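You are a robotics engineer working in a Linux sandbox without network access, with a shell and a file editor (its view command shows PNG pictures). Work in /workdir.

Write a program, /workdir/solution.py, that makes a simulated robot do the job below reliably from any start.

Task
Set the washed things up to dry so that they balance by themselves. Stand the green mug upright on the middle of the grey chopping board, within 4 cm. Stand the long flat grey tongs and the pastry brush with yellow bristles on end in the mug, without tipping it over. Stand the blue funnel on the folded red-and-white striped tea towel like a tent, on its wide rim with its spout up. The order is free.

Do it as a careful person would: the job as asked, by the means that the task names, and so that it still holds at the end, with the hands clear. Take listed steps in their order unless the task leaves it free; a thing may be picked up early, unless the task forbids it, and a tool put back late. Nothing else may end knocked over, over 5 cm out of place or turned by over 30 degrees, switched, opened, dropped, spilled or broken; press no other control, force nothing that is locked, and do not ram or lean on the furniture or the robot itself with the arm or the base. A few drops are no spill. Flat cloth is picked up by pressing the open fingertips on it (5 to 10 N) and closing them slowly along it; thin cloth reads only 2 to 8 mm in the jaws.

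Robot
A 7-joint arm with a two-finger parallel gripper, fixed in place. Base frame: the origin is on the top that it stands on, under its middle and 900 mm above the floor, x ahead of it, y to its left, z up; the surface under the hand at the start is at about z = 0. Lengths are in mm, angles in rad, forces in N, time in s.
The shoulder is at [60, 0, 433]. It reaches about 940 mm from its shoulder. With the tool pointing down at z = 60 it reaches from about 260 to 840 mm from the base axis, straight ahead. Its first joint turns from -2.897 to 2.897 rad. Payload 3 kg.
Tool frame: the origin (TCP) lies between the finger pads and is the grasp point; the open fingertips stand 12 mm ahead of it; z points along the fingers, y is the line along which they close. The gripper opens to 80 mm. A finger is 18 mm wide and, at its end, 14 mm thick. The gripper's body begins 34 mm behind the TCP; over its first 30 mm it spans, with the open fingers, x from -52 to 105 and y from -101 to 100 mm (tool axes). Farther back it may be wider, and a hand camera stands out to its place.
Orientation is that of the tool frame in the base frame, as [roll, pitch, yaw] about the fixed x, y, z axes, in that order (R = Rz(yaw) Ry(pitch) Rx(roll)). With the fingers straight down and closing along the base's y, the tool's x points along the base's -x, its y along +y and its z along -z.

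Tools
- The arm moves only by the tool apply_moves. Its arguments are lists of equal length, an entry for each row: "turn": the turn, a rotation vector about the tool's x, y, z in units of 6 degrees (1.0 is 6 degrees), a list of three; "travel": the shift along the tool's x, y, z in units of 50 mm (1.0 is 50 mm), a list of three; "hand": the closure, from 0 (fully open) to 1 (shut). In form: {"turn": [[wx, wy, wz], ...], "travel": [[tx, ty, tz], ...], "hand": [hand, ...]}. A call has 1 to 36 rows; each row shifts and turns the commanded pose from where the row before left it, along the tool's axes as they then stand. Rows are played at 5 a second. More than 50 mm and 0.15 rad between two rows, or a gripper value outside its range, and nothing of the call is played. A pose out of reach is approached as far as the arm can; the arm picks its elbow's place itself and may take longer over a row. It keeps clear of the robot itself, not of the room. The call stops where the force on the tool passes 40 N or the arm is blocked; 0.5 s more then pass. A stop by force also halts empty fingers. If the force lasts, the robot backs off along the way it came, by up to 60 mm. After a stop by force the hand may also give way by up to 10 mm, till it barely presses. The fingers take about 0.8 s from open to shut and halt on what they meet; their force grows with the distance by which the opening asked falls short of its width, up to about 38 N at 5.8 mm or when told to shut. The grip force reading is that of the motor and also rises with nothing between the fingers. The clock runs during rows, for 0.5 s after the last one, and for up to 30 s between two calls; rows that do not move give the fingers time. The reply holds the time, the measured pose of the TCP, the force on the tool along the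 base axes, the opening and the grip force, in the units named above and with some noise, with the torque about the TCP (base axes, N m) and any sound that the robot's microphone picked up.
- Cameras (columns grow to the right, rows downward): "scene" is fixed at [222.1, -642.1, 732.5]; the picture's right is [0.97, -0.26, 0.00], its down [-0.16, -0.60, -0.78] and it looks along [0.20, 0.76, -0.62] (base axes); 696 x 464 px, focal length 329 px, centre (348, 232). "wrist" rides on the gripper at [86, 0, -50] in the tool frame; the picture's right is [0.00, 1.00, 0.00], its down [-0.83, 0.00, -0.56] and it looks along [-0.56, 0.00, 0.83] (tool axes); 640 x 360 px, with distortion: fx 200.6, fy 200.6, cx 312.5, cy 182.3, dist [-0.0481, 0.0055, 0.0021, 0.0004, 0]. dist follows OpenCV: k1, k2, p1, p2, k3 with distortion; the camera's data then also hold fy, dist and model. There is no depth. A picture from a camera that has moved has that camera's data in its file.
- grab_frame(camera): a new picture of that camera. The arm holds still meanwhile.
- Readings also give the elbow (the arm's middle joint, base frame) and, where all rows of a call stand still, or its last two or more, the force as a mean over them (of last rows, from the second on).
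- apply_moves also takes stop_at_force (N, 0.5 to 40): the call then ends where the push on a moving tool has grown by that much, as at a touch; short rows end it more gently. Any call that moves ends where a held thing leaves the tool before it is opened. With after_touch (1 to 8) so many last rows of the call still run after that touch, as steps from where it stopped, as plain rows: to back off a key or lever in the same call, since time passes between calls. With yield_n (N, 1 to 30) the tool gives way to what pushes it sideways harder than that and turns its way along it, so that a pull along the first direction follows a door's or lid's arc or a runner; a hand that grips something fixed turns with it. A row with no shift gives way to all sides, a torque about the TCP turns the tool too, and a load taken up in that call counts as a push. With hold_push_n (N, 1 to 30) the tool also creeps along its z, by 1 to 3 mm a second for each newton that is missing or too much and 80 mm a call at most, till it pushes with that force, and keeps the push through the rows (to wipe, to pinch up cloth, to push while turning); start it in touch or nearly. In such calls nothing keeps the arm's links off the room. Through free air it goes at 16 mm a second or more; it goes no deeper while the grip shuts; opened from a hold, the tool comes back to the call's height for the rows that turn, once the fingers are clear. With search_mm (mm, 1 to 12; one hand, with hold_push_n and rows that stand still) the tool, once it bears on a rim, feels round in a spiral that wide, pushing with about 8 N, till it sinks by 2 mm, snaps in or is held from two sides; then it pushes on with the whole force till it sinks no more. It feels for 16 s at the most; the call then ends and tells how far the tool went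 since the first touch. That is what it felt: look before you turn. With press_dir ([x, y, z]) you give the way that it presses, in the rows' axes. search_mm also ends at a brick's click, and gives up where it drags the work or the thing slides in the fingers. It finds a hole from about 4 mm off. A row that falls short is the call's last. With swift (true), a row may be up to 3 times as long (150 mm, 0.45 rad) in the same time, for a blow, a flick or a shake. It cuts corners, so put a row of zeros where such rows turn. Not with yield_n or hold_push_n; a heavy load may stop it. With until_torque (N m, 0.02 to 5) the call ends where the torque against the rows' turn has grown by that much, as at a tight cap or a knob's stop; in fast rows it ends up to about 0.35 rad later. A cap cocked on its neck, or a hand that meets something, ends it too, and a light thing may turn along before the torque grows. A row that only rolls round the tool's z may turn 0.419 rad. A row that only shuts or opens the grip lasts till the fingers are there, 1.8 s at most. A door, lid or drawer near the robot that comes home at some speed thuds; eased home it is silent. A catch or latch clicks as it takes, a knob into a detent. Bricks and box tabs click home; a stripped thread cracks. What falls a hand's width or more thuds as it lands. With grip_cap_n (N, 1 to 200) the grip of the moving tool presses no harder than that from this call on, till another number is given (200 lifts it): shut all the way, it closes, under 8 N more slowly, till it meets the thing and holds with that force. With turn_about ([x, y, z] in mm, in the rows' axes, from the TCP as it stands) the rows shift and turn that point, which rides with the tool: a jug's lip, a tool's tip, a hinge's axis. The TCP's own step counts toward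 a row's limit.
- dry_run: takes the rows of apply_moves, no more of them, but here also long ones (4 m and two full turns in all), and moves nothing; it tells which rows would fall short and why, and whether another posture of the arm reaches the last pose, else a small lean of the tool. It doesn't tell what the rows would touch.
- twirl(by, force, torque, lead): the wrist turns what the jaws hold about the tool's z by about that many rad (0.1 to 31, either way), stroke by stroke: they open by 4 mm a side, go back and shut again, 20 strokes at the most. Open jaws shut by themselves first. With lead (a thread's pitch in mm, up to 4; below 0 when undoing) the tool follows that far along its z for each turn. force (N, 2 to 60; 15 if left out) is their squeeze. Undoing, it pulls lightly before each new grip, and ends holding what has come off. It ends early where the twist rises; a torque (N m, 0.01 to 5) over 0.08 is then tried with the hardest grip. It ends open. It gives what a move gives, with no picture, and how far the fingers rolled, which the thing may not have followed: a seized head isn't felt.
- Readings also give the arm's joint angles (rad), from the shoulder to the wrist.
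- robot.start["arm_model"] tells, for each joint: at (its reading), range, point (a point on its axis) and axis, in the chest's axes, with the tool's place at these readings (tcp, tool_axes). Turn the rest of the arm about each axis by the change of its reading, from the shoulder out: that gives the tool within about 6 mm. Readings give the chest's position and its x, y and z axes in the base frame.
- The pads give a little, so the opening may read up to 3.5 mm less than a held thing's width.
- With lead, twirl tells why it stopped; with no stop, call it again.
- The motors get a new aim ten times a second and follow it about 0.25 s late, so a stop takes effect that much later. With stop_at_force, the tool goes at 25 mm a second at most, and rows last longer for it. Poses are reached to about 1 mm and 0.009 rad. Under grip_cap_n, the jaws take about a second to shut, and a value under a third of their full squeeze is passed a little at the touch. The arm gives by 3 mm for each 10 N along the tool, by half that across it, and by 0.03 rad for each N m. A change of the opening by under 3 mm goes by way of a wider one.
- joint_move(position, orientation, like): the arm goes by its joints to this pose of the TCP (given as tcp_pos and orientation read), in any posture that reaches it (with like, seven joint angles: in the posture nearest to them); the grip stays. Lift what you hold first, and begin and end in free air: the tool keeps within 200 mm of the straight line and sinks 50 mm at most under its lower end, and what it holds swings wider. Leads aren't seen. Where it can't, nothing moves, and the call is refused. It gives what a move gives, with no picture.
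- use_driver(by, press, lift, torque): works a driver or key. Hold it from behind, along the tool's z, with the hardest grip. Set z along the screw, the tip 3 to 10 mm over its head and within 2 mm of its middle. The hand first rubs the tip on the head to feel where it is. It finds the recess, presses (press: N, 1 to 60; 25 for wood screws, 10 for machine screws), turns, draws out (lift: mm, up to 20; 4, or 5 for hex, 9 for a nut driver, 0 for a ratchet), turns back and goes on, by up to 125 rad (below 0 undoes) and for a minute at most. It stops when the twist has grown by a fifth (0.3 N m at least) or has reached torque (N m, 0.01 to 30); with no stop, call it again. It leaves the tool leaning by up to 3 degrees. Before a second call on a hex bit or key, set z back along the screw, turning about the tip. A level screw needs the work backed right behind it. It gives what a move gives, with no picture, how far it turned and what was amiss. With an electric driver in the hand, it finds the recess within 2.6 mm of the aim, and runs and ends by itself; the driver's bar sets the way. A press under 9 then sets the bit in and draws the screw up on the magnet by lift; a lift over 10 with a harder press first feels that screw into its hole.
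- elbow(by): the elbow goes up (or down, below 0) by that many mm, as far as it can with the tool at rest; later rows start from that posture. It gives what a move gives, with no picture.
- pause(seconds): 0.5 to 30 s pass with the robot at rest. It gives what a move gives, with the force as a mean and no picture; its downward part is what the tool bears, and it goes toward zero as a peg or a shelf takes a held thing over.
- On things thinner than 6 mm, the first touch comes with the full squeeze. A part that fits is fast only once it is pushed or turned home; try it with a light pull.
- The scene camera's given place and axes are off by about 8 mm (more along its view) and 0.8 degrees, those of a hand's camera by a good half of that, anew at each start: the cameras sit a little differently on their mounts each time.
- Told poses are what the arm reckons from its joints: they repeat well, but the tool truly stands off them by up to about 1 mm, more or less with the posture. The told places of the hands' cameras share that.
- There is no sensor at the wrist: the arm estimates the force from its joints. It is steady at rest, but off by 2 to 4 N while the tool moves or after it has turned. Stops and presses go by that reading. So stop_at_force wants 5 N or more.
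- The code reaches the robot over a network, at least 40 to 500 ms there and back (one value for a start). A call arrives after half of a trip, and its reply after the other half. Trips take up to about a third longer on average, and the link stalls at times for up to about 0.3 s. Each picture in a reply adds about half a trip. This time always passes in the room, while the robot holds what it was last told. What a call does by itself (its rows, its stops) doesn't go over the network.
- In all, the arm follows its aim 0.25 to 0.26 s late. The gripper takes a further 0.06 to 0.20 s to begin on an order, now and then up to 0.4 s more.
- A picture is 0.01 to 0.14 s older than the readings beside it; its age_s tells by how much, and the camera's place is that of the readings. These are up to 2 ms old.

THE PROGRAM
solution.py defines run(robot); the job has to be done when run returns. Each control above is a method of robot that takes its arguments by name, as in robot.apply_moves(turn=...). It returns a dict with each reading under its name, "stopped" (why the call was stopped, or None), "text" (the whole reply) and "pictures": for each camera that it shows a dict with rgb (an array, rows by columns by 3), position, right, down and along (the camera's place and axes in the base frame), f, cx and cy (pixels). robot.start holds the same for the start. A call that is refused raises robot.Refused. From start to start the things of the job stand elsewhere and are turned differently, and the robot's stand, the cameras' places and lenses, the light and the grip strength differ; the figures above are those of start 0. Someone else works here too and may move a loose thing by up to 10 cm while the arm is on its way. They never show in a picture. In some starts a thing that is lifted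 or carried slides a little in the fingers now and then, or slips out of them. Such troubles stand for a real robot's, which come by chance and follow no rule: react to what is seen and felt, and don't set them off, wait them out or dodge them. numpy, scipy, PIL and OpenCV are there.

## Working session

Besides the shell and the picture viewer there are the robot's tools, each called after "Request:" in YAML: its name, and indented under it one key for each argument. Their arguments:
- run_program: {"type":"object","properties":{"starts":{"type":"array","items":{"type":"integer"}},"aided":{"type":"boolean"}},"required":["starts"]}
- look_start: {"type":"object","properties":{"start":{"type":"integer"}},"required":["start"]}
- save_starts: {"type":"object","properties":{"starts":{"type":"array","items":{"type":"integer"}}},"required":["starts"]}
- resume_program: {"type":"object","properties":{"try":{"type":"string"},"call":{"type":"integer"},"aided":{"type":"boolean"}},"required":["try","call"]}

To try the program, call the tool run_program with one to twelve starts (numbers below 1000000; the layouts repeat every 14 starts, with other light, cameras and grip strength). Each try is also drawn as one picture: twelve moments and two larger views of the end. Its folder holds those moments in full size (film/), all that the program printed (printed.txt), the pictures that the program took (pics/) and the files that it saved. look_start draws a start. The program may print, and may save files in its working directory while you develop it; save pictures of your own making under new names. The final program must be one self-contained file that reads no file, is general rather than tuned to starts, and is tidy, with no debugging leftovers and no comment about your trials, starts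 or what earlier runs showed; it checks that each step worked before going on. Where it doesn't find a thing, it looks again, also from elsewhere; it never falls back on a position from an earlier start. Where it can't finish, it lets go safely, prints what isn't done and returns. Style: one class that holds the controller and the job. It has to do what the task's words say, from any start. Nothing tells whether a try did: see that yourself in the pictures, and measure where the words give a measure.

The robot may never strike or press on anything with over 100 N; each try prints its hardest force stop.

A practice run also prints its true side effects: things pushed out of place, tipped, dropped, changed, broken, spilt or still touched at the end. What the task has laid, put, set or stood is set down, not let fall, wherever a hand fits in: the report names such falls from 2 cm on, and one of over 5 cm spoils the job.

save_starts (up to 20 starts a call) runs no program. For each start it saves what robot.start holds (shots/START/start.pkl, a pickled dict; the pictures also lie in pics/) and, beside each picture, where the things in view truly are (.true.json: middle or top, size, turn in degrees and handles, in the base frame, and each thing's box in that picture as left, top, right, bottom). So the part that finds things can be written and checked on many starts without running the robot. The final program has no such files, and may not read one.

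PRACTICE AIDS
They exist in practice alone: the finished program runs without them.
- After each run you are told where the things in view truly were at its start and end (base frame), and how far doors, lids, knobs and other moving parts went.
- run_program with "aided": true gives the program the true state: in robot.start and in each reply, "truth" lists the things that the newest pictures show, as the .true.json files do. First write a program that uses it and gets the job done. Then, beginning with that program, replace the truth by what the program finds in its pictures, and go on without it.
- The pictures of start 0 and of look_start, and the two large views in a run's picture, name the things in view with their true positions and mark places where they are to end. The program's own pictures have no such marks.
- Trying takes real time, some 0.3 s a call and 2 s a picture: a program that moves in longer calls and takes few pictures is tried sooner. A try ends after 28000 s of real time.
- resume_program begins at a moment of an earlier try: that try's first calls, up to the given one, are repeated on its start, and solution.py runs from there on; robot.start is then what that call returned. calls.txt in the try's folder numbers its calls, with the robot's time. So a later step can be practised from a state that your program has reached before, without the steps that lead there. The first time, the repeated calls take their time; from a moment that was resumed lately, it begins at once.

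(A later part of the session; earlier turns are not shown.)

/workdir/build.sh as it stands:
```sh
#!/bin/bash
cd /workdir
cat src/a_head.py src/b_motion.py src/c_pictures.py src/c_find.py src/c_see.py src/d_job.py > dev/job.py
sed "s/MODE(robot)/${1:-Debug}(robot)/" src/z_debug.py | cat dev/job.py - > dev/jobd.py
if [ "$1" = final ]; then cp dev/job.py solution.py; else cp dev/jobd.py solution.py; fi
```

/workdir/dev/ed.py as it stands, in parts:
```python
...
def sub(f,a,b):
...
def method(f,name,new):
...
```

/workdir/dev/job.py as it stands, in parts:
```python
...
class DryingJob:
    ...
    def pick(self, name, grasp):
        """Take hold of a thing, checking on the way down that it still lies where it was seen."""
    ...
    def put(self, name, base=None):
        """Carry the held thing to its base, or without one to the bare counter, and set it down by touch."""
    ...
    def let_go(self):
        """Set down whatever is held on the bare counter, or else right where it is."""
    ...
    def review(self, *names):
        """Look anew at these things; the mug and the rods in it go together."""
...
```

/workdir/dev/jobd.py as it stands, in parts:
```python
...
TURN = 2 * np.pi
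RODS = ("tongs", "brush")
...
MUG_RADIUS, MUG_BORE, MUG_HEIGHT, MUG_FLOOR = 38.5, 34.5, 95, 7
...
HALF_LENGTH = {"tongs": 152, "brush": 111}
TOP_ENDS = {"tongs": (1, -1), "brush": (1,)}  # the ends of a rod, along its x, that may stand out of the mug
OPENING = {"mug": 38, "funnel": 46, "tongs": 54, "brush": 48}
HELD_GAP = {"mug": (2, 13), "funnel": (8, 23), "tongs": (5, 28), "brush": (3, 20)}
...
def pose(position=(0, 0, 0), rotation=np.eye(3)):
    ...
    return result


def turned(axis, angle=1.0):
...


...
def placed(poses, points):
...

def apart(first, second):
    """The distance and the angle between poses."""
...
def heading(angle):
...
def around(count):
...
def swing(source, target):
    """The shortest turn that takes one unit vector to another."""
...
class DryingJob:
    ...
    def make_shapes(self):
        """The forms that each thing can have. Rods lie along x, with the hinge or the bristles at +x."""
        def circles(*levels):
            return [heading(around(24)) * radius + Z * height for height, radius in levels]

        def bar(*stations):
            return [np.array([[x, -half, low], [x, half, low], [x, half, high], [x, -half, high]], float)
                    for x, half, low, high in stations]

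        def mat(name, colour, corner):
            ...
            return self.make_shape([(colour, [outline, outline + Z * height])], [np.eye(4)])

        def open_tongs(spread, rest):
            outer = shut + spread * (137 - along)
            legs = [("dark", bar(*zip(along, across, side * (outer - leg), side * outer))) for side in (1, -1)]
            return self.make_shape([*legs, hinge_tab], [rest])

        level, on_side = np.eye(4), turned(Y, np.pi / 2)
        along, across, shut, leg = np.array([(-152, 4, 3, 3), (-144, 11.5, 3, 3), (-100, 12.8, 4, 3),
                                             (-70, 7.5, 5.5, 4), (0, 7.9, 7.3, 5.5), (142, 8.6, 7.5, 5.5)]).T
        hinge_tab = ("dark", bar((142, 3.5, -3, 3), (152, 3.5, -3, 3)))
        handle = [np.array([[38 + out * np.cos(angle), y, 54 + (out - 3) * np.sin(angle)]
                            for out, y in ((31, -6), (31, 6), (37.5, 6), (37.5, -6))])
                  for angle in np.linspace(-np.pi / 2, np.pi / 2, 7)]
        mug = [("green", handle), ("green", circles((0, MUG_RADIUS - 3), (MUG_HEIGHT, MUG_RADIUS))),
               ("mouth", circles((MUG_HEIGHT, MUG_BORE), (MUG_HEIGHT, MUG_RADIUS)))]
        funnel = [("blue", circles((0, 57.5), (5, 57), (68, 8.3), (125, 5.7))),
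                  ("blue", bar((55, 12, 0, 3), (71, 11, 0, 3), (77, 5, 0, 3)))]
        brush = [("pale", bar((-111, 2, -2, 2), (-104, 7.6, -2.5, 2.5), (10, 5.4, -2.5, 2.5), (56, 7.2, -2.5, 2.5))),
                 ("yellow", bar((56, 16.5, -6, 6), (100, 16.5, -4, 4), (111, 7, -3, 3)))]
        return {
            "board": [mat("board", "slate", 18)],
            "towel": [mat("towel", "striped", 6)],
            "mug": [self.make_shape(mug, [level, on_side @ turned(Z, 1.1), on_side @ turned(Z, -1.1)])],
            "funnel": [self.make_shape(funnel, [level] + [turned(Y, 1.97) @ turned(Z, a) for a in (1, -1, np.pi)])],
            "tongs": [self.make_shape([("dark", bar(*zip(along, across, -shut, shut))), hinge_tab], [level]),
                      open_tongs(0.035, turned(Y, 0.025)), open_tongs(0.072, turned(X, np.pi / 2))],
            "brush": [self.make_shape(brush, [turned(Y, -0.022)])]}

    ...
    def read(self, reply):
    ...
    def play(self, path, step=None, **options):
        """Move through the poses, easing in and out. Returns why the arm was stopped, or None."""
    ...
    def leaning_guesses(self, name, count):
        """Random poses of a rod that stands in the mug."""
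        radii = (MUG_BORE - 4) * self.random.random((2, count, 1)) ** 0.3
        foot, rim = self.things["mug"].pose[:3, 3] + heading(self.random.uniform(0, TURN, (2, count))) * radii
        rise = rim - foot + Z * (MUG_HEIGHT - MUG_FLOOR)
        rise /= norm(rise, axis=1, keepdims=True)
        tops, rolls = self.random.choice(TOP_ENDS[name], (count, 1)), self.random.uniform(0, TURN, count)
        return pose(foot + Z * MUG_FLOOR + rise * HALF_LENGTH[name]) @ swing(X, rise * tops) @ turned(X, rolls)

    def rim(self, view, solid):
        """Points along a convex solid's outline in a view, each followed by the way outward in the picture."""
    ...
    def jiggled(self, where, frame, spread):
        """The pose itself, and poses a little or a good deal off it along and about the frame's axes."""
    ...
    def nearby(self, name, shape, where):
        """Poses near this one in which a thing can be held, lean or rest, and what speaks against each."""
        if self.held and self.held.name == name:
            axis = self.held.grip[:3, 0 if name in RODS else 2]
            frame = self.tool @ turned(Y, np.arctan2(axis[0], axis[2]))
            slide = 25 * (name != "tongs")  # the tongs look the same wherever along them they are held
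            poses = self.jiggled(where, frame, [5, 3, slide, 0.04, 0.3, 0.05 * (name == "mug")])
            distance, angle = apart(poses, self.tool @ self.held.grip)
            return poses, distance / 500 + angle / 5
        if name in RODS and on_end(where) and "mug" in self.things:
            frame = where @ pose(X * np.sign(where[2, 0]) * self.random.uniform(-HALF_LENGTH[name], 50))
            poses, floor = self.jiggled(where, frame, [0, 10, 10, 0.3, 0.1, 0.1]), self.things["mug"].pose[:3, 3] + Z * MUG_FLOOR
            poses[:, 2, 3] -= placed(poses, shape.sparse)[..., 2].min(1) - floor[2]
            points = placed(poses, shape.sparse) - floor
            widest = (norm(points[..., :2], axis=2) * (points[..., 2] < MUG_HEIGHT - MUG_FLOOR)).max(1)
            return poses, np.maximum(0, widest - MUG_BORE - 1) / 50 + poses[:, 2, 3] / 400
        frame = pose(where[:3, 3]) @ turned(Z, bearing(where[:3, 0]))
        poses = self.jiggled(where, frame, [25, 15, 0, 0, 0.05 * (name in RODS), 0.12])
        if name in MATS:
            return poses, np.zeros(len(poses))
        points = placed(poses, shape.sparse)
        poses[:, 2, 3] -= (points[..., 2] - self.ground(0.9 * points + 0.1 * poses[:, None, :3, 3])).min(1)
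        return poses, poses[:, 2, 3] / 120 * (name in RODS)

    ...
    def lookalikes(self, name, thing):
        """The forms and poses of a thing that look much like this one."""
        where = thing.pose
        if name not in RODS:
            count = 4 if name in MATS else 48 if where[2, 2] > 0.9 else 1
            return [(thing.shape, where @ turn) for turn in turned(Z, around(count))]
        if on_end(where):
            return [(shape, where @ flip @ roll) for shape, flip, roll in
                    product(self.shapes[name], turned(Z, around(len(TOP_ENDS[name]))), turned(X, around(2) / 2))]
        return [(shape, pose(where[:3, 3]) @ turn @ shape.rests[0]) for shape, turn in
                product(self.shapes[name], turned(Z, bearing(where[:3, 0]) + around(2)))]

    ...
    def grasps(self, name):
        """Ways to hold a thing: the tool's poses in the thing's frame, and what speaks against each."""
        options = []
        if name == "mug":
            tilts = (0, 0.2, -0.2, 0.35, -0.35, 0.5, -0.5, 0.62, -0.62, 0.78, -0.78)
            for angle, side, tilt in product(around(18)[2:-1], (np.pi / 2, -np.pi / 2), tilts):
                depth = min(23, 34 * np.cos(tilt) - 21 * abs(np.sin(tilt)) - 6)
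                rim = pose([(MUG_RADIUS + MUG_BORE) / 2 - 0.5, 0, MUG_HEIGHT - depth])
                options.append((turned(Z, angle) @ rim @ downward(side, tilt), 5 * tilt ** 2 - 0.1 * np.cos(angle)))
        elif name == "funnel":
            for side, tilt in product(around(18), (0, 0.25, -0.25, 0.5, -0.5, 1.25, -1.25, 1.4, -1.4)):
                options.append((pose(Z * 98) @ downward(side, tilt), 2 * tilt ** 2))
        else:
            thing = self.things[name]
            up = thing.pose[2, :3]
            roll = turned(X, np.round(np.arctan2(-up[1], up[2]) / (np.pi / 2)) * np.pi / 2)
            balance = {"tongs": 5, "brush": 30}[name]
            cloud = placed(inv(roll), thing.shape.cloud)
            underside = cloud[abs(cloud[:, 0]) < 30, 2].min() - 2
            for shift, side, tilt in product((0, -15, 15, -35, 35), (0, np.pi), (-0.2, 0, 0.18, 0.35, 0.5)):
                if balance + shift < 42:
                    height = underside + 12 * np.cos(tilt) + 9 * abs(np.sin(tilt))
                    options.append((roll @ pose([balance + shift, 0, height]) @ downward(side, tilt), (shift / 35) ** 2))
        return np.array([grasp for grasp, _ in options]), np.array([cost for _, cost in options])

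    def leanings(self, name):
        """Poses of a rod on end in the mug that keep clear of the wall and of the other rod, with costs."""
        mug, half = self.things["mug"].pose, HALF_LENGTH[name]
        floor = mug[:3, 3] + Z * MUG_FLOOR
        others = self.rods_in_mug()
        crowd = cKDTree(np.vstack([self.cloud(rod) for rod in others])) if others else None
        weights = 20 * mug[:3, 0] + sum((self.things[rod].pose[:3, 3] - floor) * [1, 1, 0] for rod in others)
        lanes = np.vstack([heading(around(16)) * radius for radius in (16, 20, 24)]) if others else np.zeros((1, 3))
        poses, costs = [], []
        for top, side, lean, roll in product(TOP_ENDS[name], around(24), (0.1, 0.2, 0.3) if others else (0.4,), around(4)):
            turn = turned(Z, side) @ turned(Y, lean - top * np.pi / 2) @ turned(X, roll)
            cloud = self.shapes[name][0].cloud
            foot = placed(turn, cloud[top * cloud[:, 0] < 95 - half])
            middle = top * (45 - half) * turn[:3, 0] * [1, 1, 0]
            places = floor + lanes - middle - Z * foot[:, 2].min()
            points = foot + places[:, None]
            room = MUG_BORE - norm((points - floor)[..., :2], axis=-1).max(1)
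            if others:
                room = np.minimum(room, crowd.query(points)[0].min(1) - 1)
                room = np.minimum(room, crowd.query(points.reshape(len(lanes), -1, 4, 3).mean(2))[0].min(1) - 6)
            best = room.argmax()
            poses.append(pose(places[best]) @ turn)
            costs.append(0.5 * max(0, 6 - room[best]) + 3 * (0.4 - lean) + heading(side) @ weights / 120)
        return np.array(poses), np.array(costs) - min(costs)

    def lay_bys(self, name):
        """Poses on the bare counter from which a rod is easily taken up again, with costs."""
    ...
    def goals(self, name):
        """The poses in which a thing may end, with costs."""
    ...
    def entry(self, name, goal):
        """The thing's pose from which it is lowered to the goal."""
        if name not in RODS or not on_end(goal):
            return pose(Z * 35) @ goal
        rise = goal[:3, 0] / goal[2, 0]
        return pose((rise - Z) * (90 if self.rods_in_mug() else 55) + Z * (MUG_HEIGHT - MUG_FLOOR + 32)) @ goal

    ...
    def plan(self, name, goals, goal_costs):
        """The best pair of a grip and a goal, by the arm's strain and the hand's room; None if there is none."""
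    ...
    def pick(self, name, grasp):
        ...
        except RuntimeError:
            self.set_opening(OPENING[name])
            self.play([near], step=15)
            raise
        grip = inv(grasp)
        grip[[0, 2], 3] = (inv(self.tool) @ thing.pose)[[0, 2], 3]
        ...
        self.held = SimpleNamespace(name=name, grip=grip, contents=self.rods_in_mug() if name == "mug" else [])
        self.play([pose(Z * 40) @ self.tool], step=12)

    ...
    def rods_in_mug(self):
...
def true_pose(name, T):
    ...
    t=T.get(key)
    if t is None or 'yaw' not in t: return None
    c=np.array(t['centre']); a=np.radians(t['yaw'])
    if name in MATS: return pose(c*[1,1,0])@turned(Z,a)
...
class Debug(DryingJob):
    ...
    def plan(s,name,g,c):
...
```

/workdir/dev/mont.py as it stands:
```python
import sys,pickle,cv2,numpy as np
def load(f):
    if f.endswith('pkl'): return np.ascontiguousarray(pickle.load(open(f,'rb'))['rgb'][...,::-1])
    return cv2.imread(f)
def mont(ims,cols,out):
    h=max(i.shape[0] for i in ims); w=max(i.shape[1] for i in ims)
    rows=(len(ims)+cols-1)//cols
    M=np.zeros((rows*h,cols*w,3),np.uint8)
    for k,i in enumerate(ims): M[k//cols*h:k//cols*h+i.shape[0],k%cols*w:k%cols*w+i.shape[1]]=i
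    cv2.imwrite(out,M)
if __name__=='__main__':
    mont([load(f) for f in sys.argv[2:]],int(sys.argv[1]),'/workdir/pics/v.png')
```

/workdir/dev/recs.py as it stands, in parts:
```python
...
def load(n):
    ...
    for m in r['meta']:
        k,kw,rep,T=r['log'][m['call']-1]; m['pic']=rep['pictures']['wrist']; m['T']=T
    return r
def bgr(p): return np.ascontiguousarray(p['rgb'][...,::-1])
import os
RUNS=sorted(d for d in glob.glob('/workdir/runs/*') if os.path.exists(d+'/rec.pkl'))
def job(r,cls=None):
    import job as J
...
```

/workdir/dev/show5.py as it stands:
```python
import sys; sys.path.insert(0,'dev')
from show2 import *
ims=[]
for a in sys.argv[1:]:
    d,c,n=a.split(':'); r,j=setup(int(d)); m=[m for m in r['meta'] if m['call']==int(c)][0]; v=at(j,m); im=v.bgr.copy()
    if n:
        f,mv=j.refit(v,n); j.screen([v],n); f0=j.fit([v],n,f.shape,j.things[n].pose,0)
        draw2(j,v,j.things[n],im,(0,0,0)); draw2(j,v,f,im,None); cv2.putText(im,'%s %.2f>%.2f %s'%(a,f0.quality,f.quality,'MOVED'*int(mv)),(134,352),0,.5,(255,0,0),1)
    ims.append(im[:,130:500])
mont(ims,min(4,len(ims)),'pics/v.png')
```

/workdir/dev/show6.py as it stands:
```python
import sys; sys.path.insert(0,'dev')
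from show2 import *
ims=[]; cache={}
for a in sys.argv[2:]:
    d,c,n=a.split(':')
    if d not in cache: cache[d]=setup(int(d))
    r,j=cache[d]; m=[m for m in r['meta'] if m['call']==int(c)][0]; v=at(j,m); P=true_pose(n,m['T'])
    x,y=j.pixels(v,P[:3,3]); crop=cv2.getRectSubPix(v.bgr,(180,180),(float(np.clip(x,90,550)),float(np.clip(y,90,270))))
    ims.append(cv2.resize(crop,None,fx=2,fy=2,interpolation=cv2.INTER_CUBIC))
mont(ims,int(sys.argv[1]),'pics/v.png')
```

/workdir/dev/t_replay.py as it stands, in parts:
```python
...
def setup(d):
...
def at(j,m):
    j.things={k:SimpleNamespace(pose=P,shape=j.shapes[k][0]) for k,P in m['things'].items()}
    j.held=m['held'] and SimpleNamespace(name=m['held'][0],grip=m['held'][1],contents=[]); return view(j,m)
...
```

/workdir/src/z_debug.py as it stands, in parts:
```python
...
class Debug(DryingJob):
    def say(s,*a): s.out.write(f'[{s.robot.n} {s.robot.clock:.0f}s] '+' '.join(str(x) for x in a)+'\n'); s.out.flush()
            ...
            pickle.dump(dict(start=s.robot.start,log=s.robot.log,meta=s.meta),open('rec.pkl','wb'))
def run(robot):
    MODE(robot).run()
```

```bash
cd /workdir && python dev/audit.py 010; grep -v "funnel\|towel" runs/010_start164/log.txt | cut -c1-150 | head -40; grep "mug" runs/010_start167/log.txt | cut -c1-150 | grep -v "refit\|plan"
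```

```text
155 125 228s ok mug 9/10 fun 2 z 143 111 | 107 joint_move None
158 124 234s ok mug 6/13 fun 6 z 143 118 | 
161 148 294s ok mug 10/9 fun 2 z 144 112 | 84 plan brush None 288; 110 joint_move None
162 124 236s ok mug 8/10 fun 2 z 146 121 | 
163 162 355s ok mug 11/9 fun 2 z 144 121 | 100 cost bru 12.6; 139 bru 0.47 d4 a1
164 189 365s ok mug 10/9 fun 2 z 141 107 | 13 fun 0.83 d90 a2 MOVED; 13 T:funnel isn't where it was seen"; 58 heldErr mug 29; 58 mug 0.61 d29 a9 MOVED; 58 boa 0.84 d22 a0 MOVED; 58 T:board isn't where it was seen"; 59 mug 0.80 d2 a6 MOVED; 90 heldErr mug 22; 90 mug 0.86 d21 a2 MOVED; 114 heldErr ton 22; 119 heldErr ton 23; 138 T:brush left the fingers'
165 125 255s ok mug 3/16 fun 2 z 146 114 | 42 mug 0.60 d14 a7 MOVED; 107 joint_move None
166 148 265s ok mug 10/9 fun 1 z 143 112 | 84 plan brush None 288; 94 bru 0.64 d11 a16 MOVED; 125 bru 0.26 d2 a0
167 123 237s ok mug 8/26 fun 1 z 144 119 | 42 heldErr mug 37; 44 heldErr mug 37; 47 heldErr mug 37; 100 bru 0.56 d2 a11 MOVED
[48 94s] plan mug cost 0.0 at [ 28. -23.  72.] tilt 0.00 -> 0.00 wrist -0.3 -> -0.3 axis [-0.95  0.31  0.  ] cpu 0.6
[50 99s]   refit mug q 0.69 n 216 d 1 a 0 
[56 108s]   held mug gap 4.9 model [523. 285.  86.] -176 0 true [525, 285, 87] -173 1 [37, 136]
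[56 108s]   refit mug q 0.73 n 296 d 2 a 2 
[56 108s] plan mug cost 0.1 at [ 27. -24.  73.] tilt 0.00 -> 0.00 wrist -0.4 -> -0.3 axis [-0.95  0.31  0.  ] cpu 0.0
[58 111s]   held mug gap 4.9 model [562.  92.  91.] 162 0 true [568, 99, 63] 157 10 [8, 118]
[58 111s]   refit mug q 0.61 n 240 d 29 a 9 MOVED
[58 111s]   refit board q 0.84 n 223 d 22 a 0 MOVED
[58 111s] TROUBLE RuntimeError("the board isn't where it was seen") [561. 118. 117.] gap 4.9 q [ 0.26  0.53 -0.02  2.3   0.02  0.31 -0.34]
[59 111s]   held mug gap 4.9 model [567.  96.  64.] 162 8 true [568, 99, 63] 157 10 [8, 118]
[59 111s]   refit mug q 0.80 n 258 d 2 a 6 MOVED
[59 111s] plan mug cost 1.6 at [ 29. -23.  97.] tilt 0.01 -> 0.04 wrist -0.3 -> 0.5 axis [-0.83  0.56  0.  ] cpu 0.0
[61 117s]   held mug gap 4.9 model [332. 306.  82.] 146 9 true [334, 307, 82] 147 10 [27, 136]
[61 117s]   refit mug q 0.78 n 250 d 3 a 1 
[64 122s]   held mug gap 4.9 model [333. 307.  52.] 146 9 true [334, 307, 52] 146 8 [-1, 105]
[64 122s]   refit mug q 0.79 n 259 d 3 a 2 
[64 122s] release mug lowest -0.4 q [0.83 0.44 0.05 2.58 0.12 0.13 0.4 ]
[74 135s]   seen board [574.  69.   0.] [-1.    0.01  0.  ] q 0.96  true [573, 69, 4] 179 0 [0, 8]
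[80 145s]   seen mug [352. 300.   0.] [-0.87  0.49  0.  ] q 0.77  true [335, 309, 48] 152 0 [0, 95]
[80 145s] plan mug cost 0.3 at [ 18. -31.  72.] tilt 0.00 -> 0.00 wrist -2.3 -> -2.2 axis [-0.27  0.96  0.  ] cpu 0.7
[82 152s]   refit mug q 0.76 n 194 d 2 a 2 
[88 161s]   held mug gap 5.2 model [333. 310.  87.] 153 0 true [335, 310, 87] 152 1 [38, 136]
[88 161s]   refit mug q 0.86 n 209 d 3 a 3 
[88 161s] plan mug cost 0.1 at [ 17. -32.  72.] tilt 0.01 -> 0.00 wrist -2.3 -> -2.2 axis [-0.3   0.95  0.  ] cpu 0.0
[90 166s]   held mug gap 4.3 model [570.  78.  91.] 108 0 true [570, 75, 69] 112 2 [19, 118]
[90 166s]   refit mug q 0.86 n 207 d 21 a 2 MOVED
[90 166s]   refit board q 0.92 n 229 d 1 a 0 
[93 170s]   held mug gap 4.3 model [570.  79.  58.] 108 0 true [566, 78, 56] 113 1 [8, 104]
[93 170s]   refit mug q 0.86 n 208 d 0 a 0 
[93 170s] release mug lowest 10.5 q [ 0.16  0.62  0.    2.16  0.02  0.4  -2.27]
[103 186s]   seen mug [572.  61.   8.] [-0.38  0.93  0.  ] q 0.79 done true [566, 78, 56] 113 0 [8, 103]
[103 186s] plan tongs cost 1.2 at [5. 0. 5.] tilt 0.34 -> 0.82 wrist -2.5 -> -2.7 axis [-0.38  0.1   0.92] cpu 0.3
[104 186s]   stayed True [[-13.0, 32.0]]
[106 194s]   refit tongs q 0.85 n 231 d 2 a 0 
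[112 204s]   held tongs gap 16.4 model [603. 535.  47.] -171 0 true [601, 535, 46] -171 1 [38, 55]
[112 204s]   refit tongs q 0.90 n 205 d 5 a 0 
[112 204s] plan tongs cost 0.9 at [ 5. -0.  9.] tilt 0.35 -> 0.82 wrist -2.5 -> -2.7 axis [-0.38  0.1   0.92] cpu 0.1
[114 209s]   held tongs gap 16.0 model [511.  77. 275.] 165 67 true [491, 85, 270] 168 76 [120, 419]
[114 209s]   refit tongs q 0.84 n 183 d 4 a 1 
[115 209s]   stayed True [[-13.0, 32.0], [-12.0, 33.0]]
[42 88s]   held mug gap 6.3 model [803. 366.  87.] -158 0 true [836, 382, 87] 31 2 [37, 136]
[44 92s]   held mug gap 5.9 model [540. 189.  90.] 112 0 true [556, 156, 89] -59 2 [40, 139]
[47 97s]   held mug gap 6.3 model [540. 188.  56.] 111 0 true [556, 155, 56] -59 1 [7, 105]
[47 97s] release mug lowest 8.2 q [ 0.74  0.63 -0.29  2.24 -0.22  0.51 -0.72]
[57 109s]   seen mug [545. 172.   8.] [ 0.51 -0.86 -0.  ] q 0.78 done true [555, 156, 56] -59 0 [8, 103]
[84 152s]   seen mug [544. 170.   8.] [ 0.55 -0.83 -0.  ] q 0.68 done true [555, 156, 56] -59 0 [8, 103]
[111 210s]   seen mug [544. 170.   8.] [ 0.55 -0.83 -0.  ] q 0.70 done true [555, 156, 56] -59 0 [8, 103]
[117 223s]   seen mug [544. 170.   8.] [ 0.55 -0.83 -0.  ] q 0.69 done true [555, 156, 56] -59 0 [8, 103]
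[123 237s] END {'funnel': True, 'mug': True, 'tongs': True, 'brush': True}
```

View /workdir/runs/010_start164/film.png

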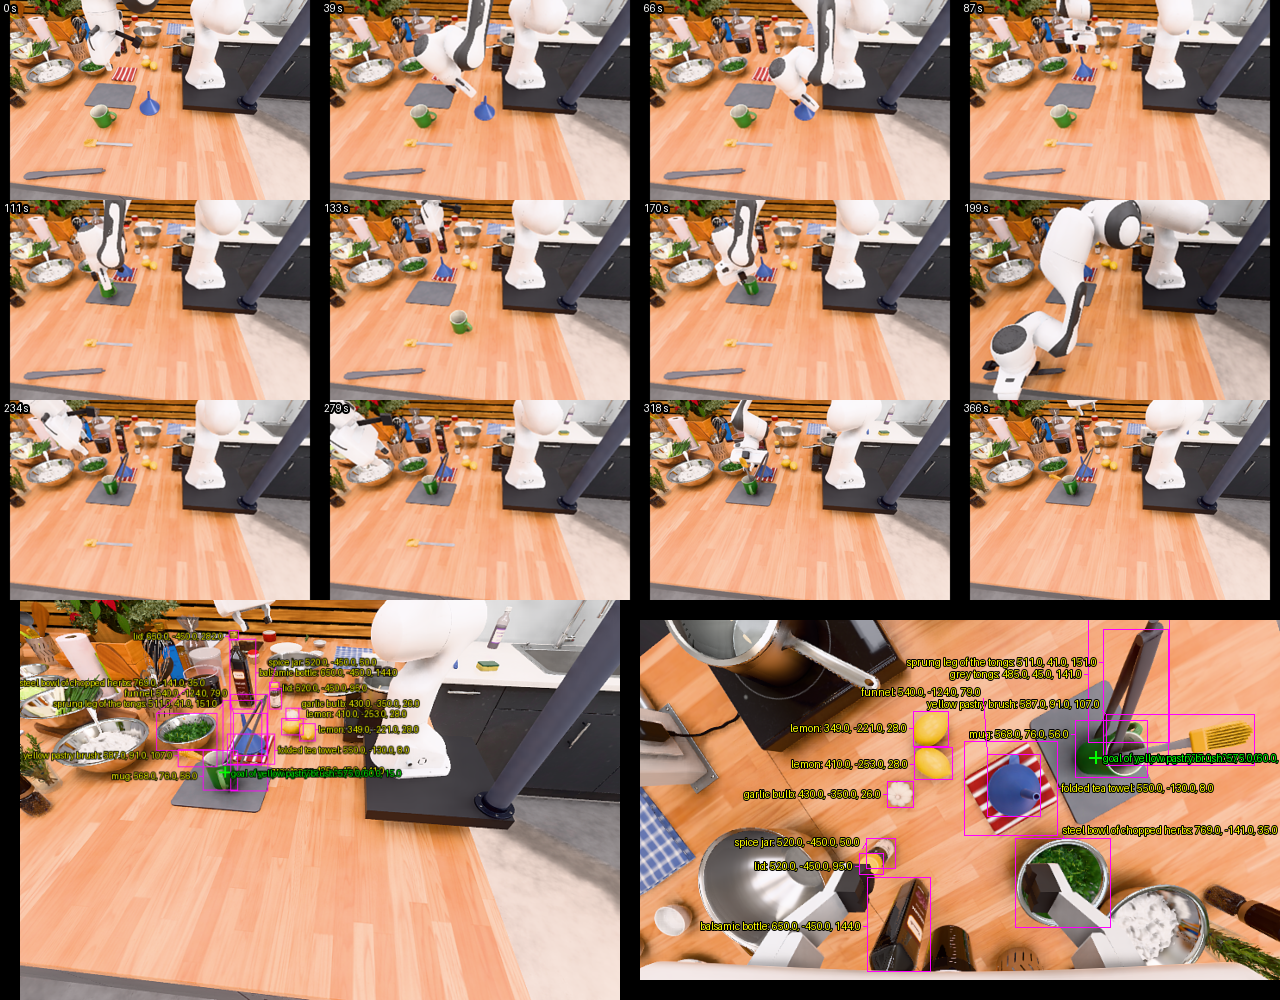

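```bash
cd /workdir && export OMP_NUM_THREADS=1; python dev/t_survey.py 010 | head -1; for a in 166:'9[2-9]' 166:'12[3-9]' 167:'10[0-6]' 165:'4[2-7]'; do grep "^\[${a#*:} " runs/010_start${a%:*}/log.txt | grep "held\|refit" | cut -c1-125; done; python dev/show6.py 4 164:177:mug 164:179:mug 164:181:mug 164:183:mug 2>&1 | tail -1; python - <<'E'
import sys; sys.path.insert(0,'dev')
from recs import *
print([m['call'] for m in load(164)['meta']][-10:])
E
```

```text
010_start155 fun 0.60 (-1 -0 -0 -5) 0 15s; 010_start158 tow 0.78 (-3 4 0 -0) 0 12s; 010_start161 0 16s; 010_start162 0 16s; 010_start163 fun 0.52 (-0 -1 -0 0) 0 36s; 010_start164 ton 0.89 (-4 -1 0 1) 0 15s; 010_start165 0 16s; 010_start166 tow 0.52 (-1 -0 0 -1) fun 0.61 (-1 -0 -0 4) 0 16s; 010_start167 mug 0.67 (2 2 -0 171) 0 15s
[92 163s]   held brush gap 11.0 model [251. 164.  44.] 179 1 true [251, 164, 45] 179 1 [37, 52]
[92 163s]   refit brush q 0.84 n 264 d 2 a 2 
[94 167s]   held brush gap 10.8 model [381. 271.  40.] 140 0 true [381, 271, 38] 140 17 [0, 76]
[94 167s]   refit brush q 0.64 n 230 d 11 a 16 MOVED
[96 170s]   held brush gap 11.0 model [382. 270.  40.] 140 0 true [384, 266, 47] 140 1 [38, 55]
[96 170s]   refit brush q 0.73 n 221 d 1 a 0 
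[99 174s]   held brush gap 10.8 model [381. 270.  -2.] 140 0 true [384, 266, 5] 140 1 [-3, 13]
[99 174s]   refit brush q 0.67 n 227 d 1 a 0 
[125 218s]   held brush gap 14.1 model [510. -31. 126.] 179 84 true [510, -31, 126] 179 84 [15, 237]
[125 218s]   refit brush q 0.26 n 37 d 2 a 0 
[100 194s]   held brush gap 14.3 model [537. 158. 127.] 76 84 true [537, 157, 125] 73 83 [14, 236]
[100 194s]   refit brush q 0.56 n 120 d 2 a 11 MOVED
[42 88s]   held mug gap 6.0 model [823. 368.  87.] -153 0 true [825, 370, 86] -145 2 [37, 136]
[42 88s]   refit mug q 0.60 n 257 d 14 a 7 MOVED
[44 93s]   held mug gap 6.0 model [571.  30.  89.] -83 0 true [570, 25, 87] -78 7 [32, 142]
[44 93s]   refit mug q 0.53 n 285 d 2 a 2 
[44 93s]   refit board q 0.89 n 346 d 1 a 0 
[47 98s]   held mug gap 6.0 model [572.  30.  63.] -83 0 true [572, 26, 61] -78 6 [6, 115]
[47 98s]   refit mug q 0.55 n 289 d 4 a 3 
[166, 173, 175, 177, 179, 181, 183, 185, 187, 189]
```

```bash
cd /workdir && export OMP_NUM_THREADS=1; cp pics/v.png pics/a.png; python dev/show5.py 166:125:brush 167:100:brush 165:42:mug 164:114:tongs; python -c "
import cv2,numpy as np
a,b=cv2.imread('pics/a.png'),cv2.imread('pics/v.png'); cv2.imwrite('pics/v.png',np.vstack([a,cv2.resize(b,(a.shape[1],360))]))"
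```

```text
(no output)
```

View /workdir/pics/v.png

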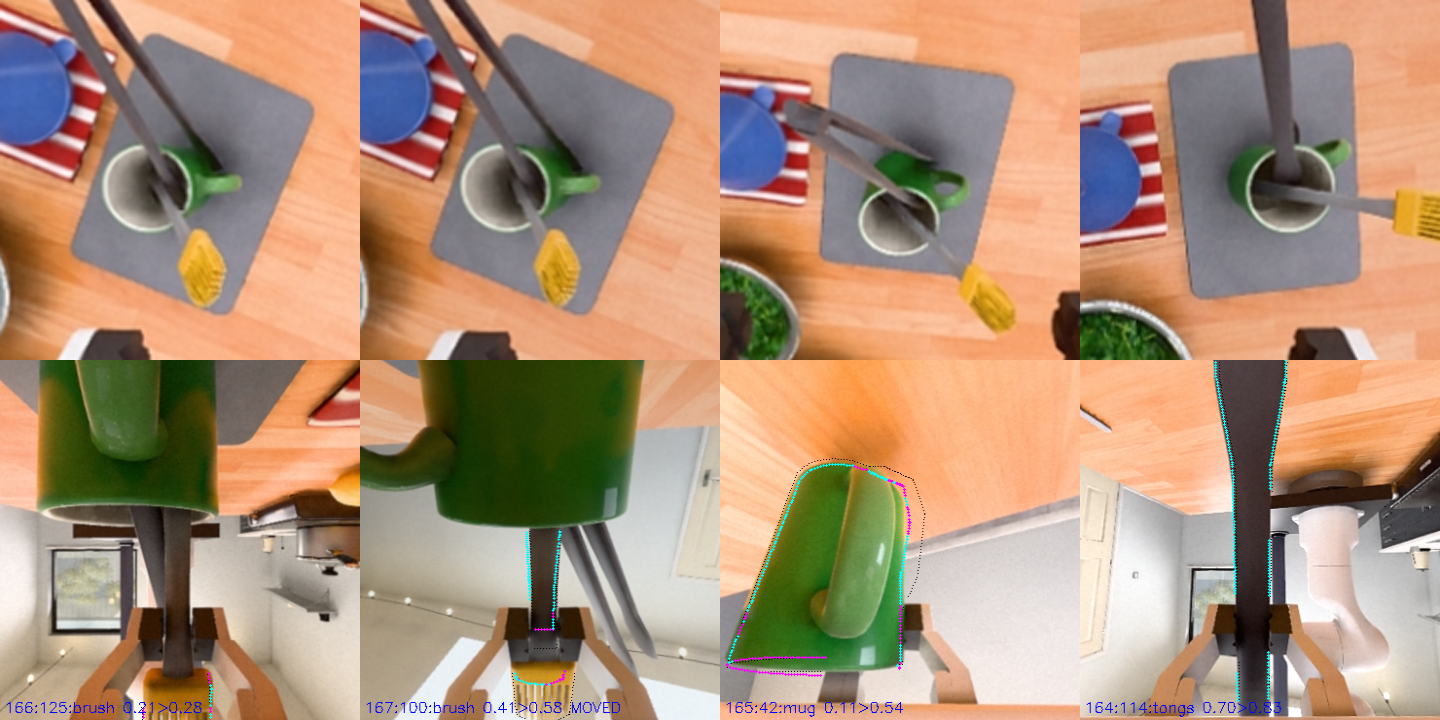

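```bash
cd /workdir && export OMP_NUM_THREADS=1 && python - <<'E'
import sys; sys.path.insert(0,'dev')
from ed import *
sub('a_head.py','''TOP_ENDS = {"tongs": (1, -1), "brush": (1,)}  # the ends of a rod, along its x, that may stand out of the mug
''','')
sub('a_head.py','''"""The forms that each thing can have. Rods lie along x, with the hinge or the bristles at +x."""''','''"""The forms that each thing can have. Rods lie along x, with the paddles or the bristles at +x."""''')
sub('a_head.py','spread * (137 - along)','spread * (137 + along)')
sub('a_head.py','''np.array([(-152, 4, 3, 3), (-144, 11.5, 3, 3), (-100, 12.8, 4, 3),
                                             (-70, 7.5, 5.5, 4), (0, 7.9, 7.3, 5.5), (142, 8.6, 7.5, 5.5)]).T''','''np.array([(-142, 8.6, 7.5, 5.5), (0, 7.9, 7.3, 5.5), (70, 7.5, 5.5, 4),
                                             (100, 12.8, 4, 3), (144, 11.5, 3, 3), (152, 4, 3, 3)]).T''')
sub('a_head.py','bar((142, 3.5, -3, 3), (152, 3.5, -3, 3))','bar((-152, 3.5, -3, 3), (-142, 3.5, -3, 3))')
sub('a_head.py','open_tongs(0.035, turned(Y, 0.025))','open_tongs(0.035, turned(Y, -0.025))')
sub('c_find.py','''        tops, rolls = self.random.choice(TOP_ENDS[name], (count, 1)), self.random.uniform(0, TURN, count)
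        return pose(foot + Z * MUG_FLOOR + rise * HALF_LENGTH[name]) @ swing(X, rise * tops) @ turned(X, rolls)''','''        rolls = turned(X, self.random.uniform(0, TURN, count))
        return pose(foot + Z * MUG_FLOOR + rise * HALF_LENGTH[name]) @ swing(X, rise) @ rolls''')
sub('c_find.py','''            return [(shape, where @ flip @ roll) for shape, flip, roll in
                    product(self.shapes[name], turned(Z, around(len(TOP_ENDS[name]))), turned(X, around(2) / 2))]''','''            return list(product(self.shapes[name], where @ turned(X, around(4) / 2)))''')
sub('c_find.py','''            distance, angle = apart(poses, self.tool @ self.held.grip)
''','''            if name not in RODS:
                poses = poses @ self.jiggled(np.eye(4), np.eye(4), [0, 0, 0, 0, 0, 0.2])
            distance, angle = apart(poses, self.tool @ self.held.grip)
''')
sub('d_job.py','{"tongs": 5, "brush": 30}','{"tongs": -5, "brush": 30}')
sub('d_job.py','product(around(18)[2:-1], (np.pi / 2, -np.pi / 2), tilts)','product([*around(18)[2:8], *-around(18)[2:8]], (np.pi / 2, -np.pi / 2), tilts)')
method('d_job.py','leanings','''    def leanings(self, name):
        """Poses of a rod in the mug that keep clear of the wall and of the other rod, with costs.

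        The narrow end goes down: tongs on their paddles could spring open across the rim.
        """
        mug, half, cloud = self.things["mug"].pose, HALF_LENGTH[name], self.shapes[name][0].cloud
        floor, others = mug[:3, 3] + Z * MUG_FLOOR, self.rods_in_mug()
        crowd = cKDTree(np.vstack([self.cloud(rod) for rod in others])) if others else None
        weights = 20 * mug[:3, 0] + sum((self.things[rod].pose[:3, 3] - floor) * [1, 1, 0] for rod in others)
        lanes = np.vstack([heading(around(16)) * radius for radius in (16, 20, 24)]) if others else np.zeros((1, 3))
        poses, costs = [], []
        for side, lean, roll in product(around(24), (0.1, 0.2, 0.3) if others else (0.4,), around(4)):
            turn = turned(Z, side) @ turned(Y, lean - np.pi / 2) @ turned(X, roll)
            foot = placed(turn, cloud[cloud[:, 0] < 95 - half])
            places = floor + lanes + (half - 45) * turn[:3, 0] * [1, 1, 0] - Z * foot[:, 2].min()
            points = foot + places[:, None]
            room = MUG_BORE - norm((points - floor)[..., :2], axis=-1).max(1)
            if others:
                room = np.minimum(room, crowd.query(points)[0].min(1) - 1)
                room = np.minimum(room, crowd.query(points.reshape(len(lanes), -1, 4, 3).mean(2))[0].min(1) - 6)
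            best = room.argmax()
            poses.append(pose(places[best]) @ turn)
            costs.append(0.5 * max(0, 6 - room[best]) + 3 * (0.4 - lean) + heading(side) @ weights / 120)
        return np.array(poses), np.array(costs) - min(costs)
''')
sub('d_job.py','return pose(Z * 35) @ goal','return pose(Z * 42) @ goal')
sub('d_job.py','self.play([pose(Z * 40) @ self.tool], step=12)','self.play([pose(Z * 50) @ self.tool], step=12)')
sub('z_debug.py',"a=np.radians(t['yaw'])","a=np.radians(t['yaw']+180*(name=='tongs'))")
E
sed -i "s/    j.things={k:SimpleNamespace(pose=P,shape=j.shapes\[k\]\[0\]) for k,P in m\['things'\].items()}/&/" dev/t_replay.py
python - <<'E'
s=open('/workdir/dev/recs.py').read()
s=s.replace("m['T']=T\n","m['T']=T\n        if os.path.basename(d)<'011':\n            F=np.diag([-1.,-1,1,1])\n            if 'tongs' in m['things']: m['things']['tongs']=m['things']['tongs']@F\n            if m['held'] and m['held'][0]=='tongs': m['held']=('tongs',m['held'][1]@F)\n")
open('/workdir/dev/recs.py','w').write(s)
E
./build.sh Debug
cat > dev/t_plan.py <<'E'
import sys; sys.path.insert(0,'dev')
from t_replay import *
from jobd import *
def one(d):
    r,j=setup(d); M=r['meta']; s=d.split('start')[-1]+':'
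    for m in M:
        if m['why'][-1]=='pick' and norm((m['things']['tongs']-m['tool'])[:2,3])<60:
            at(j,m); p=j.plan('tongs',*j.goals('tongs')); s+=' %.1f'%(p.cost if p else 99)
            for _ in range(3):
              if not p or p.cost>7:
                q=j.plan('tongs',*j.lay_bys('tongs')); s+=' via %.1f'%(q.cost if q else 99)
                if not q: break
                j.things['tongs'].pose=q.goal; p=j.plan('tongs',*j.goals('tongs')); s+=' then %.1f'%(p.cost if p else 99)
            break
    return s
if __name__=='__main__':
    with Pool(2) as p: print('; '.join(p.map(one,[d for d in RUNS if '/009' in d or '/010' in d],1)))
E
python dev/t_plan.py
```

```text
154: 2.8; 155: 2.3; 156: 4.2; 157: 1.1; 158: 1.4; 159: 1.1; 160: 0.9; 155: 1.0; 158: 1.4; 161: 1.1; 162: 1.2; 163: 1.1; 164: 4.4; 165: 1.1; 166: 0.8; 167: 1.0
```

```bash
cd /workdir && python - <<'E'
s=open('src/z_debug.py').read()
s=s.replace('def run(robot):\n    MODE','''class Topple(Debug):
    first=True; lying=False
    def lay_bys(s,name):
        P,c=super().lay_bys(name)
        if not s.lying: return P,c
        P=np.array([pose(p[:3,3]*[1,1,0])@turned(Z,a)@r for p in P[::7] for a in around(8) for r in s.shapes[name][0].rests[1:3]])
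        return P,s.random.random(len(P))
    def survey(s):
        super().survey()
        if s.first:
            s.first=False; s.lying=True
            for n in ('funnel','mug'):
                try: s.pick(n,s.plan(n,*s.lay_bys(n)).grasp); s.put(n)
                except Exception as e:
                    s.say('topple failed',repr(e))
                    if s.held: s.lying=False; s.let_go(); s.lying=True
                s.review(n)
            s.lying=False
def run(robot):\n    MODE''')
open('src/z_debug.py','w').write(s)
E
./build.sh Topple
```

```text
(no output)
```

Request:
run_program:
  starts: [169,176,180]
  aided: true

```text
start 169: the program ran to its end; ended at 369 s after 184 calls; force stops 0; side effects: none; picture: runs/011_start169/film.png
truly, at the start (base frame, mm): mug middle [680.0, 275.0, 48.0], turned -141.0 degrees; grey chopping board top [570.0, 40.0, 8.0], turned -180.0 degrees; grey tongs middle [614.0, 393.0, 7.0], turned 6.0 degrees; mug top [694.0, 286.0, 7.0], turned -141.0 degrees; yellow pastry brush middle [307.0, 411.0, 5.0], turned 77.0 degrees; funnel middle [297.0, 14.0, 63.0], turned -145.0 degrees; folded tea towel middle [550.0, -180.0, 8.0], turned 180.0 degrees; sprung leg of the tongs middle [611.0, 393.0, 13.0], turned to -0.0 degrees (shut 0.0, open 9.0)
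truly, at the end (base frame, mm): mug middle [562.0, 34.0, 56.0], turned -143.0 degrees; grey chopping board top [570.0, 40.0, 8.0], turned 180.0 degrees; grey tongs middle [554.0, 94.0, 143.0], turned -65.0 degrees; yellow pastry brush middle [552.0, 67.0, 111.0], turned 117.0 degrees; funnel middle [542.0, -187.0, 79.0], turned -127.0 degrees; folded tea towel middle [550.0, -180.0, 8.0], turned 180.0 degrees; lid middle [520.0, -500.0, 95.0], turned 180.0 degrees; lemon middle [410.0, -303.0, 28.0]; balsamic bottle middle [650.0, -500.0, 144.0], turned -180.0 degrees; garlic bulb middle [430.0, -400.0, 26.0], turned -180.0 degrees; lemon middle [349.0, -270.0, 28.0]; spice jar middle [520.0, -500.0, 50.0], turned 180.0 degrees
truly, parts that move: sprung leg of the tongs turns from 0 (shut) to 9 (open) degrees: -0 at the start, -0 to 3.8 on the way, 2.1 at the end; induction plate heat dial turns from 210 (shut) to 0 (open) degrees: 210 at the start, 210 to 210 on the way, 210 at the end; head of the pepper mill turns from 0 (shut) to 360 (open) degrees: 0 at the start, 0 to 0 on the way, 0 at the end
Trying again: the towel isn't where it was seen.
Everything is set up to dry.

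start 176: the program ran to its end; ended at 264 s after 137 calls; force stops 0; side effects: none; picture: runs/011_start176/film.png
truly, at the start (base frame, mm): mug middle [589.0, 329.0, 48.0], turned 38.0 degrees; grey chopping board top [618.0, 108.0, 8.0], turned 1.0 degrees; grey tongs middle [233.0, 463.0, 7.0], turned 151.0 degrees; mug top [575.0, 318.0, 7.0], turned 38.0 degrees; yellow pastry brush middle [334.0, 226.0, 5.0], turned -32.0 degrees; funnel middle [335.0, -72.0, 63.0], turned -1.0 degrees; folded tea towel middle [550.0, -180.0, 8.0], turned 180.0 degrees; sprung leg of the tongs middle [236.0, 461.0, 13.0], turned to -0.0 degrees (shut 0.0, open 9.0)
truly, at the end (base frame, mm): mug middle [628.0, 110.0, 56.0], turned 16.0 degrees; grey chopping board top [618.0, 108.0, 8.0], turned 1.0 degrees; grey tongs middle [589.0, 55.0, 143.0], turned 65.0 degrees; mug top [610.0, 105.0, 15.0], turned 16.0 degrees; yellow pastry brush middle [597.0, 89.0, 119.0], turned -86.0 degrees; funnel middle [554.0, -191.0, 79.0], turned -69.0 degrees; folded tea towel middle [550.0, -180.0, 8.0], turned 180.0 degrees; lid middle [520.0, -500.0, 95.0], turned 180.0 degrees; lemon middle [410.0, -303.0, 28.0]; balsamic bottle middle [650.0, -500.0, 144.0], turned 180.0 degrees; garlic bulb middle [430.0, -400.0, 26.0], turned 180.0 degrees; lemon middle [349.0, -271.0, 28.0]; spice jar middle [520.0, -500.0, 50.0], turned 180.0 degrees; sprung leg of the tongs middle [590.0, 58.0, 150.0], turned to 0.1 degrees (shut 0.0, open 9.0)
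truly, parts that move: sprung leg of the tongs turns from 0 (shut) to 9 (open) degrees: -0 at the start, -0 to 4.1 on the way, 0.1 at the end; head of the pepper mill turns from 0 (shut) to 360 (open) degrees: 0 at the start, 0 to 0 on the way, 0 at the end; second drawer slides from 0 (shut) to 495 (open) mm: 0 at the start, 0 to 0 on the way, 0 at the end
Everything is set up to dry.

start 180: the program ran to its end; ended at 420 s after 218 calls; force stops 0; side effects: none; picture: runs/011_start180/film.png
truly, at the start (base frame, mm): mug middle [773.0, 99.0, 48.0], turned 12.0 degrees; grey chopping board top [520.0, -10.0, 8.0], turned 180.0 degrees; grey tongs middle [613.0, 380.0, 7.0], turned 53.0 degrees; mug top [755.0, 96.0, 7.0], turned 12.0 degrees; yellow pastry brush middle [251.0, 165.0, 5.0], turned 179.0 degrees; funnel middle [261.0, 21.0, 63.0], turned 65.0 degrees; folded tea towel middle [500.0, -230.0, 8.0], turned 180.0 degrees; lemon middle [360.0, -353.0, 28.0]; grey chopping board middle [520.0, -10.0, 4.0], turned 180.0 degrees; lemon middle [299.0, -321.0, 28.0]; steel bowl of chopped herbs middle [719.0, -241.0, 35.0], turned 180.0 degrees; lid middle [600.0, -550.0, 282.0], turned 180.0 degrees; garlic bulb middle [380.0, -450.0, 26.0], turned 180.0 degrees; lid middle [470.0, -550.0, 95.0], turned 180.0 degrees
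truly, at the end (base frame, mm): mug middle [530.0, -14.0, 56.0], turned -12.0 degrees; grey tongs middle [466.0, 17.0, 144.0], turned -32.0 degrees; yellow pastry brush middle [495.0, 19.0, 112.0], turned 144.0 degrees; funnel middle [504.0, -225.0, 79.0], turned 40.0 degrees; folded tea towel middle [500.0, -230.0, 8.0], turned 180.0 degrees; lid middle [600.0, -550.0, 282.0], turned 180.0 degrees; lemon middle [360.0, -353.0, 28.0]; lid middle [470.0, -550.0, 95.0], turned 180.0 degrees; lemon middle [299.0, -321.0, 28.0]; garlic bulb middle [380.0, -450.0, 26.0], turned 180.0 degrees; balsamic bottle middle [600.0, -550.0, 144.0], turned 180.0 degrees; spice jar middle [470.0, -550.0, 50.0], turned 180.0 degrees; sprung leg of the tongs middle [475.0, 11.0, 155.0], turned to 3.9 degrees (shut 0.0, open 9.0)
truly, parts that move: sprung leg of the tongs turns from 0 (shut) to 9 (open) degrees: -0 at the start, -0 to 3.9 on the way, 3.9 at the end; head of the pepper mill turns from 0 (shut) to 360 (open) degrees: 0 at the start, 0 to 0 on the way, 0 at the end; right double base unit door turns from 0 (shut) to 108 (open) degrees: 0 at the start, 0 to 0 on the way, 0 at the end
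Trying again: the towel isn't where it was seen.
Everything is set up to dry.
```

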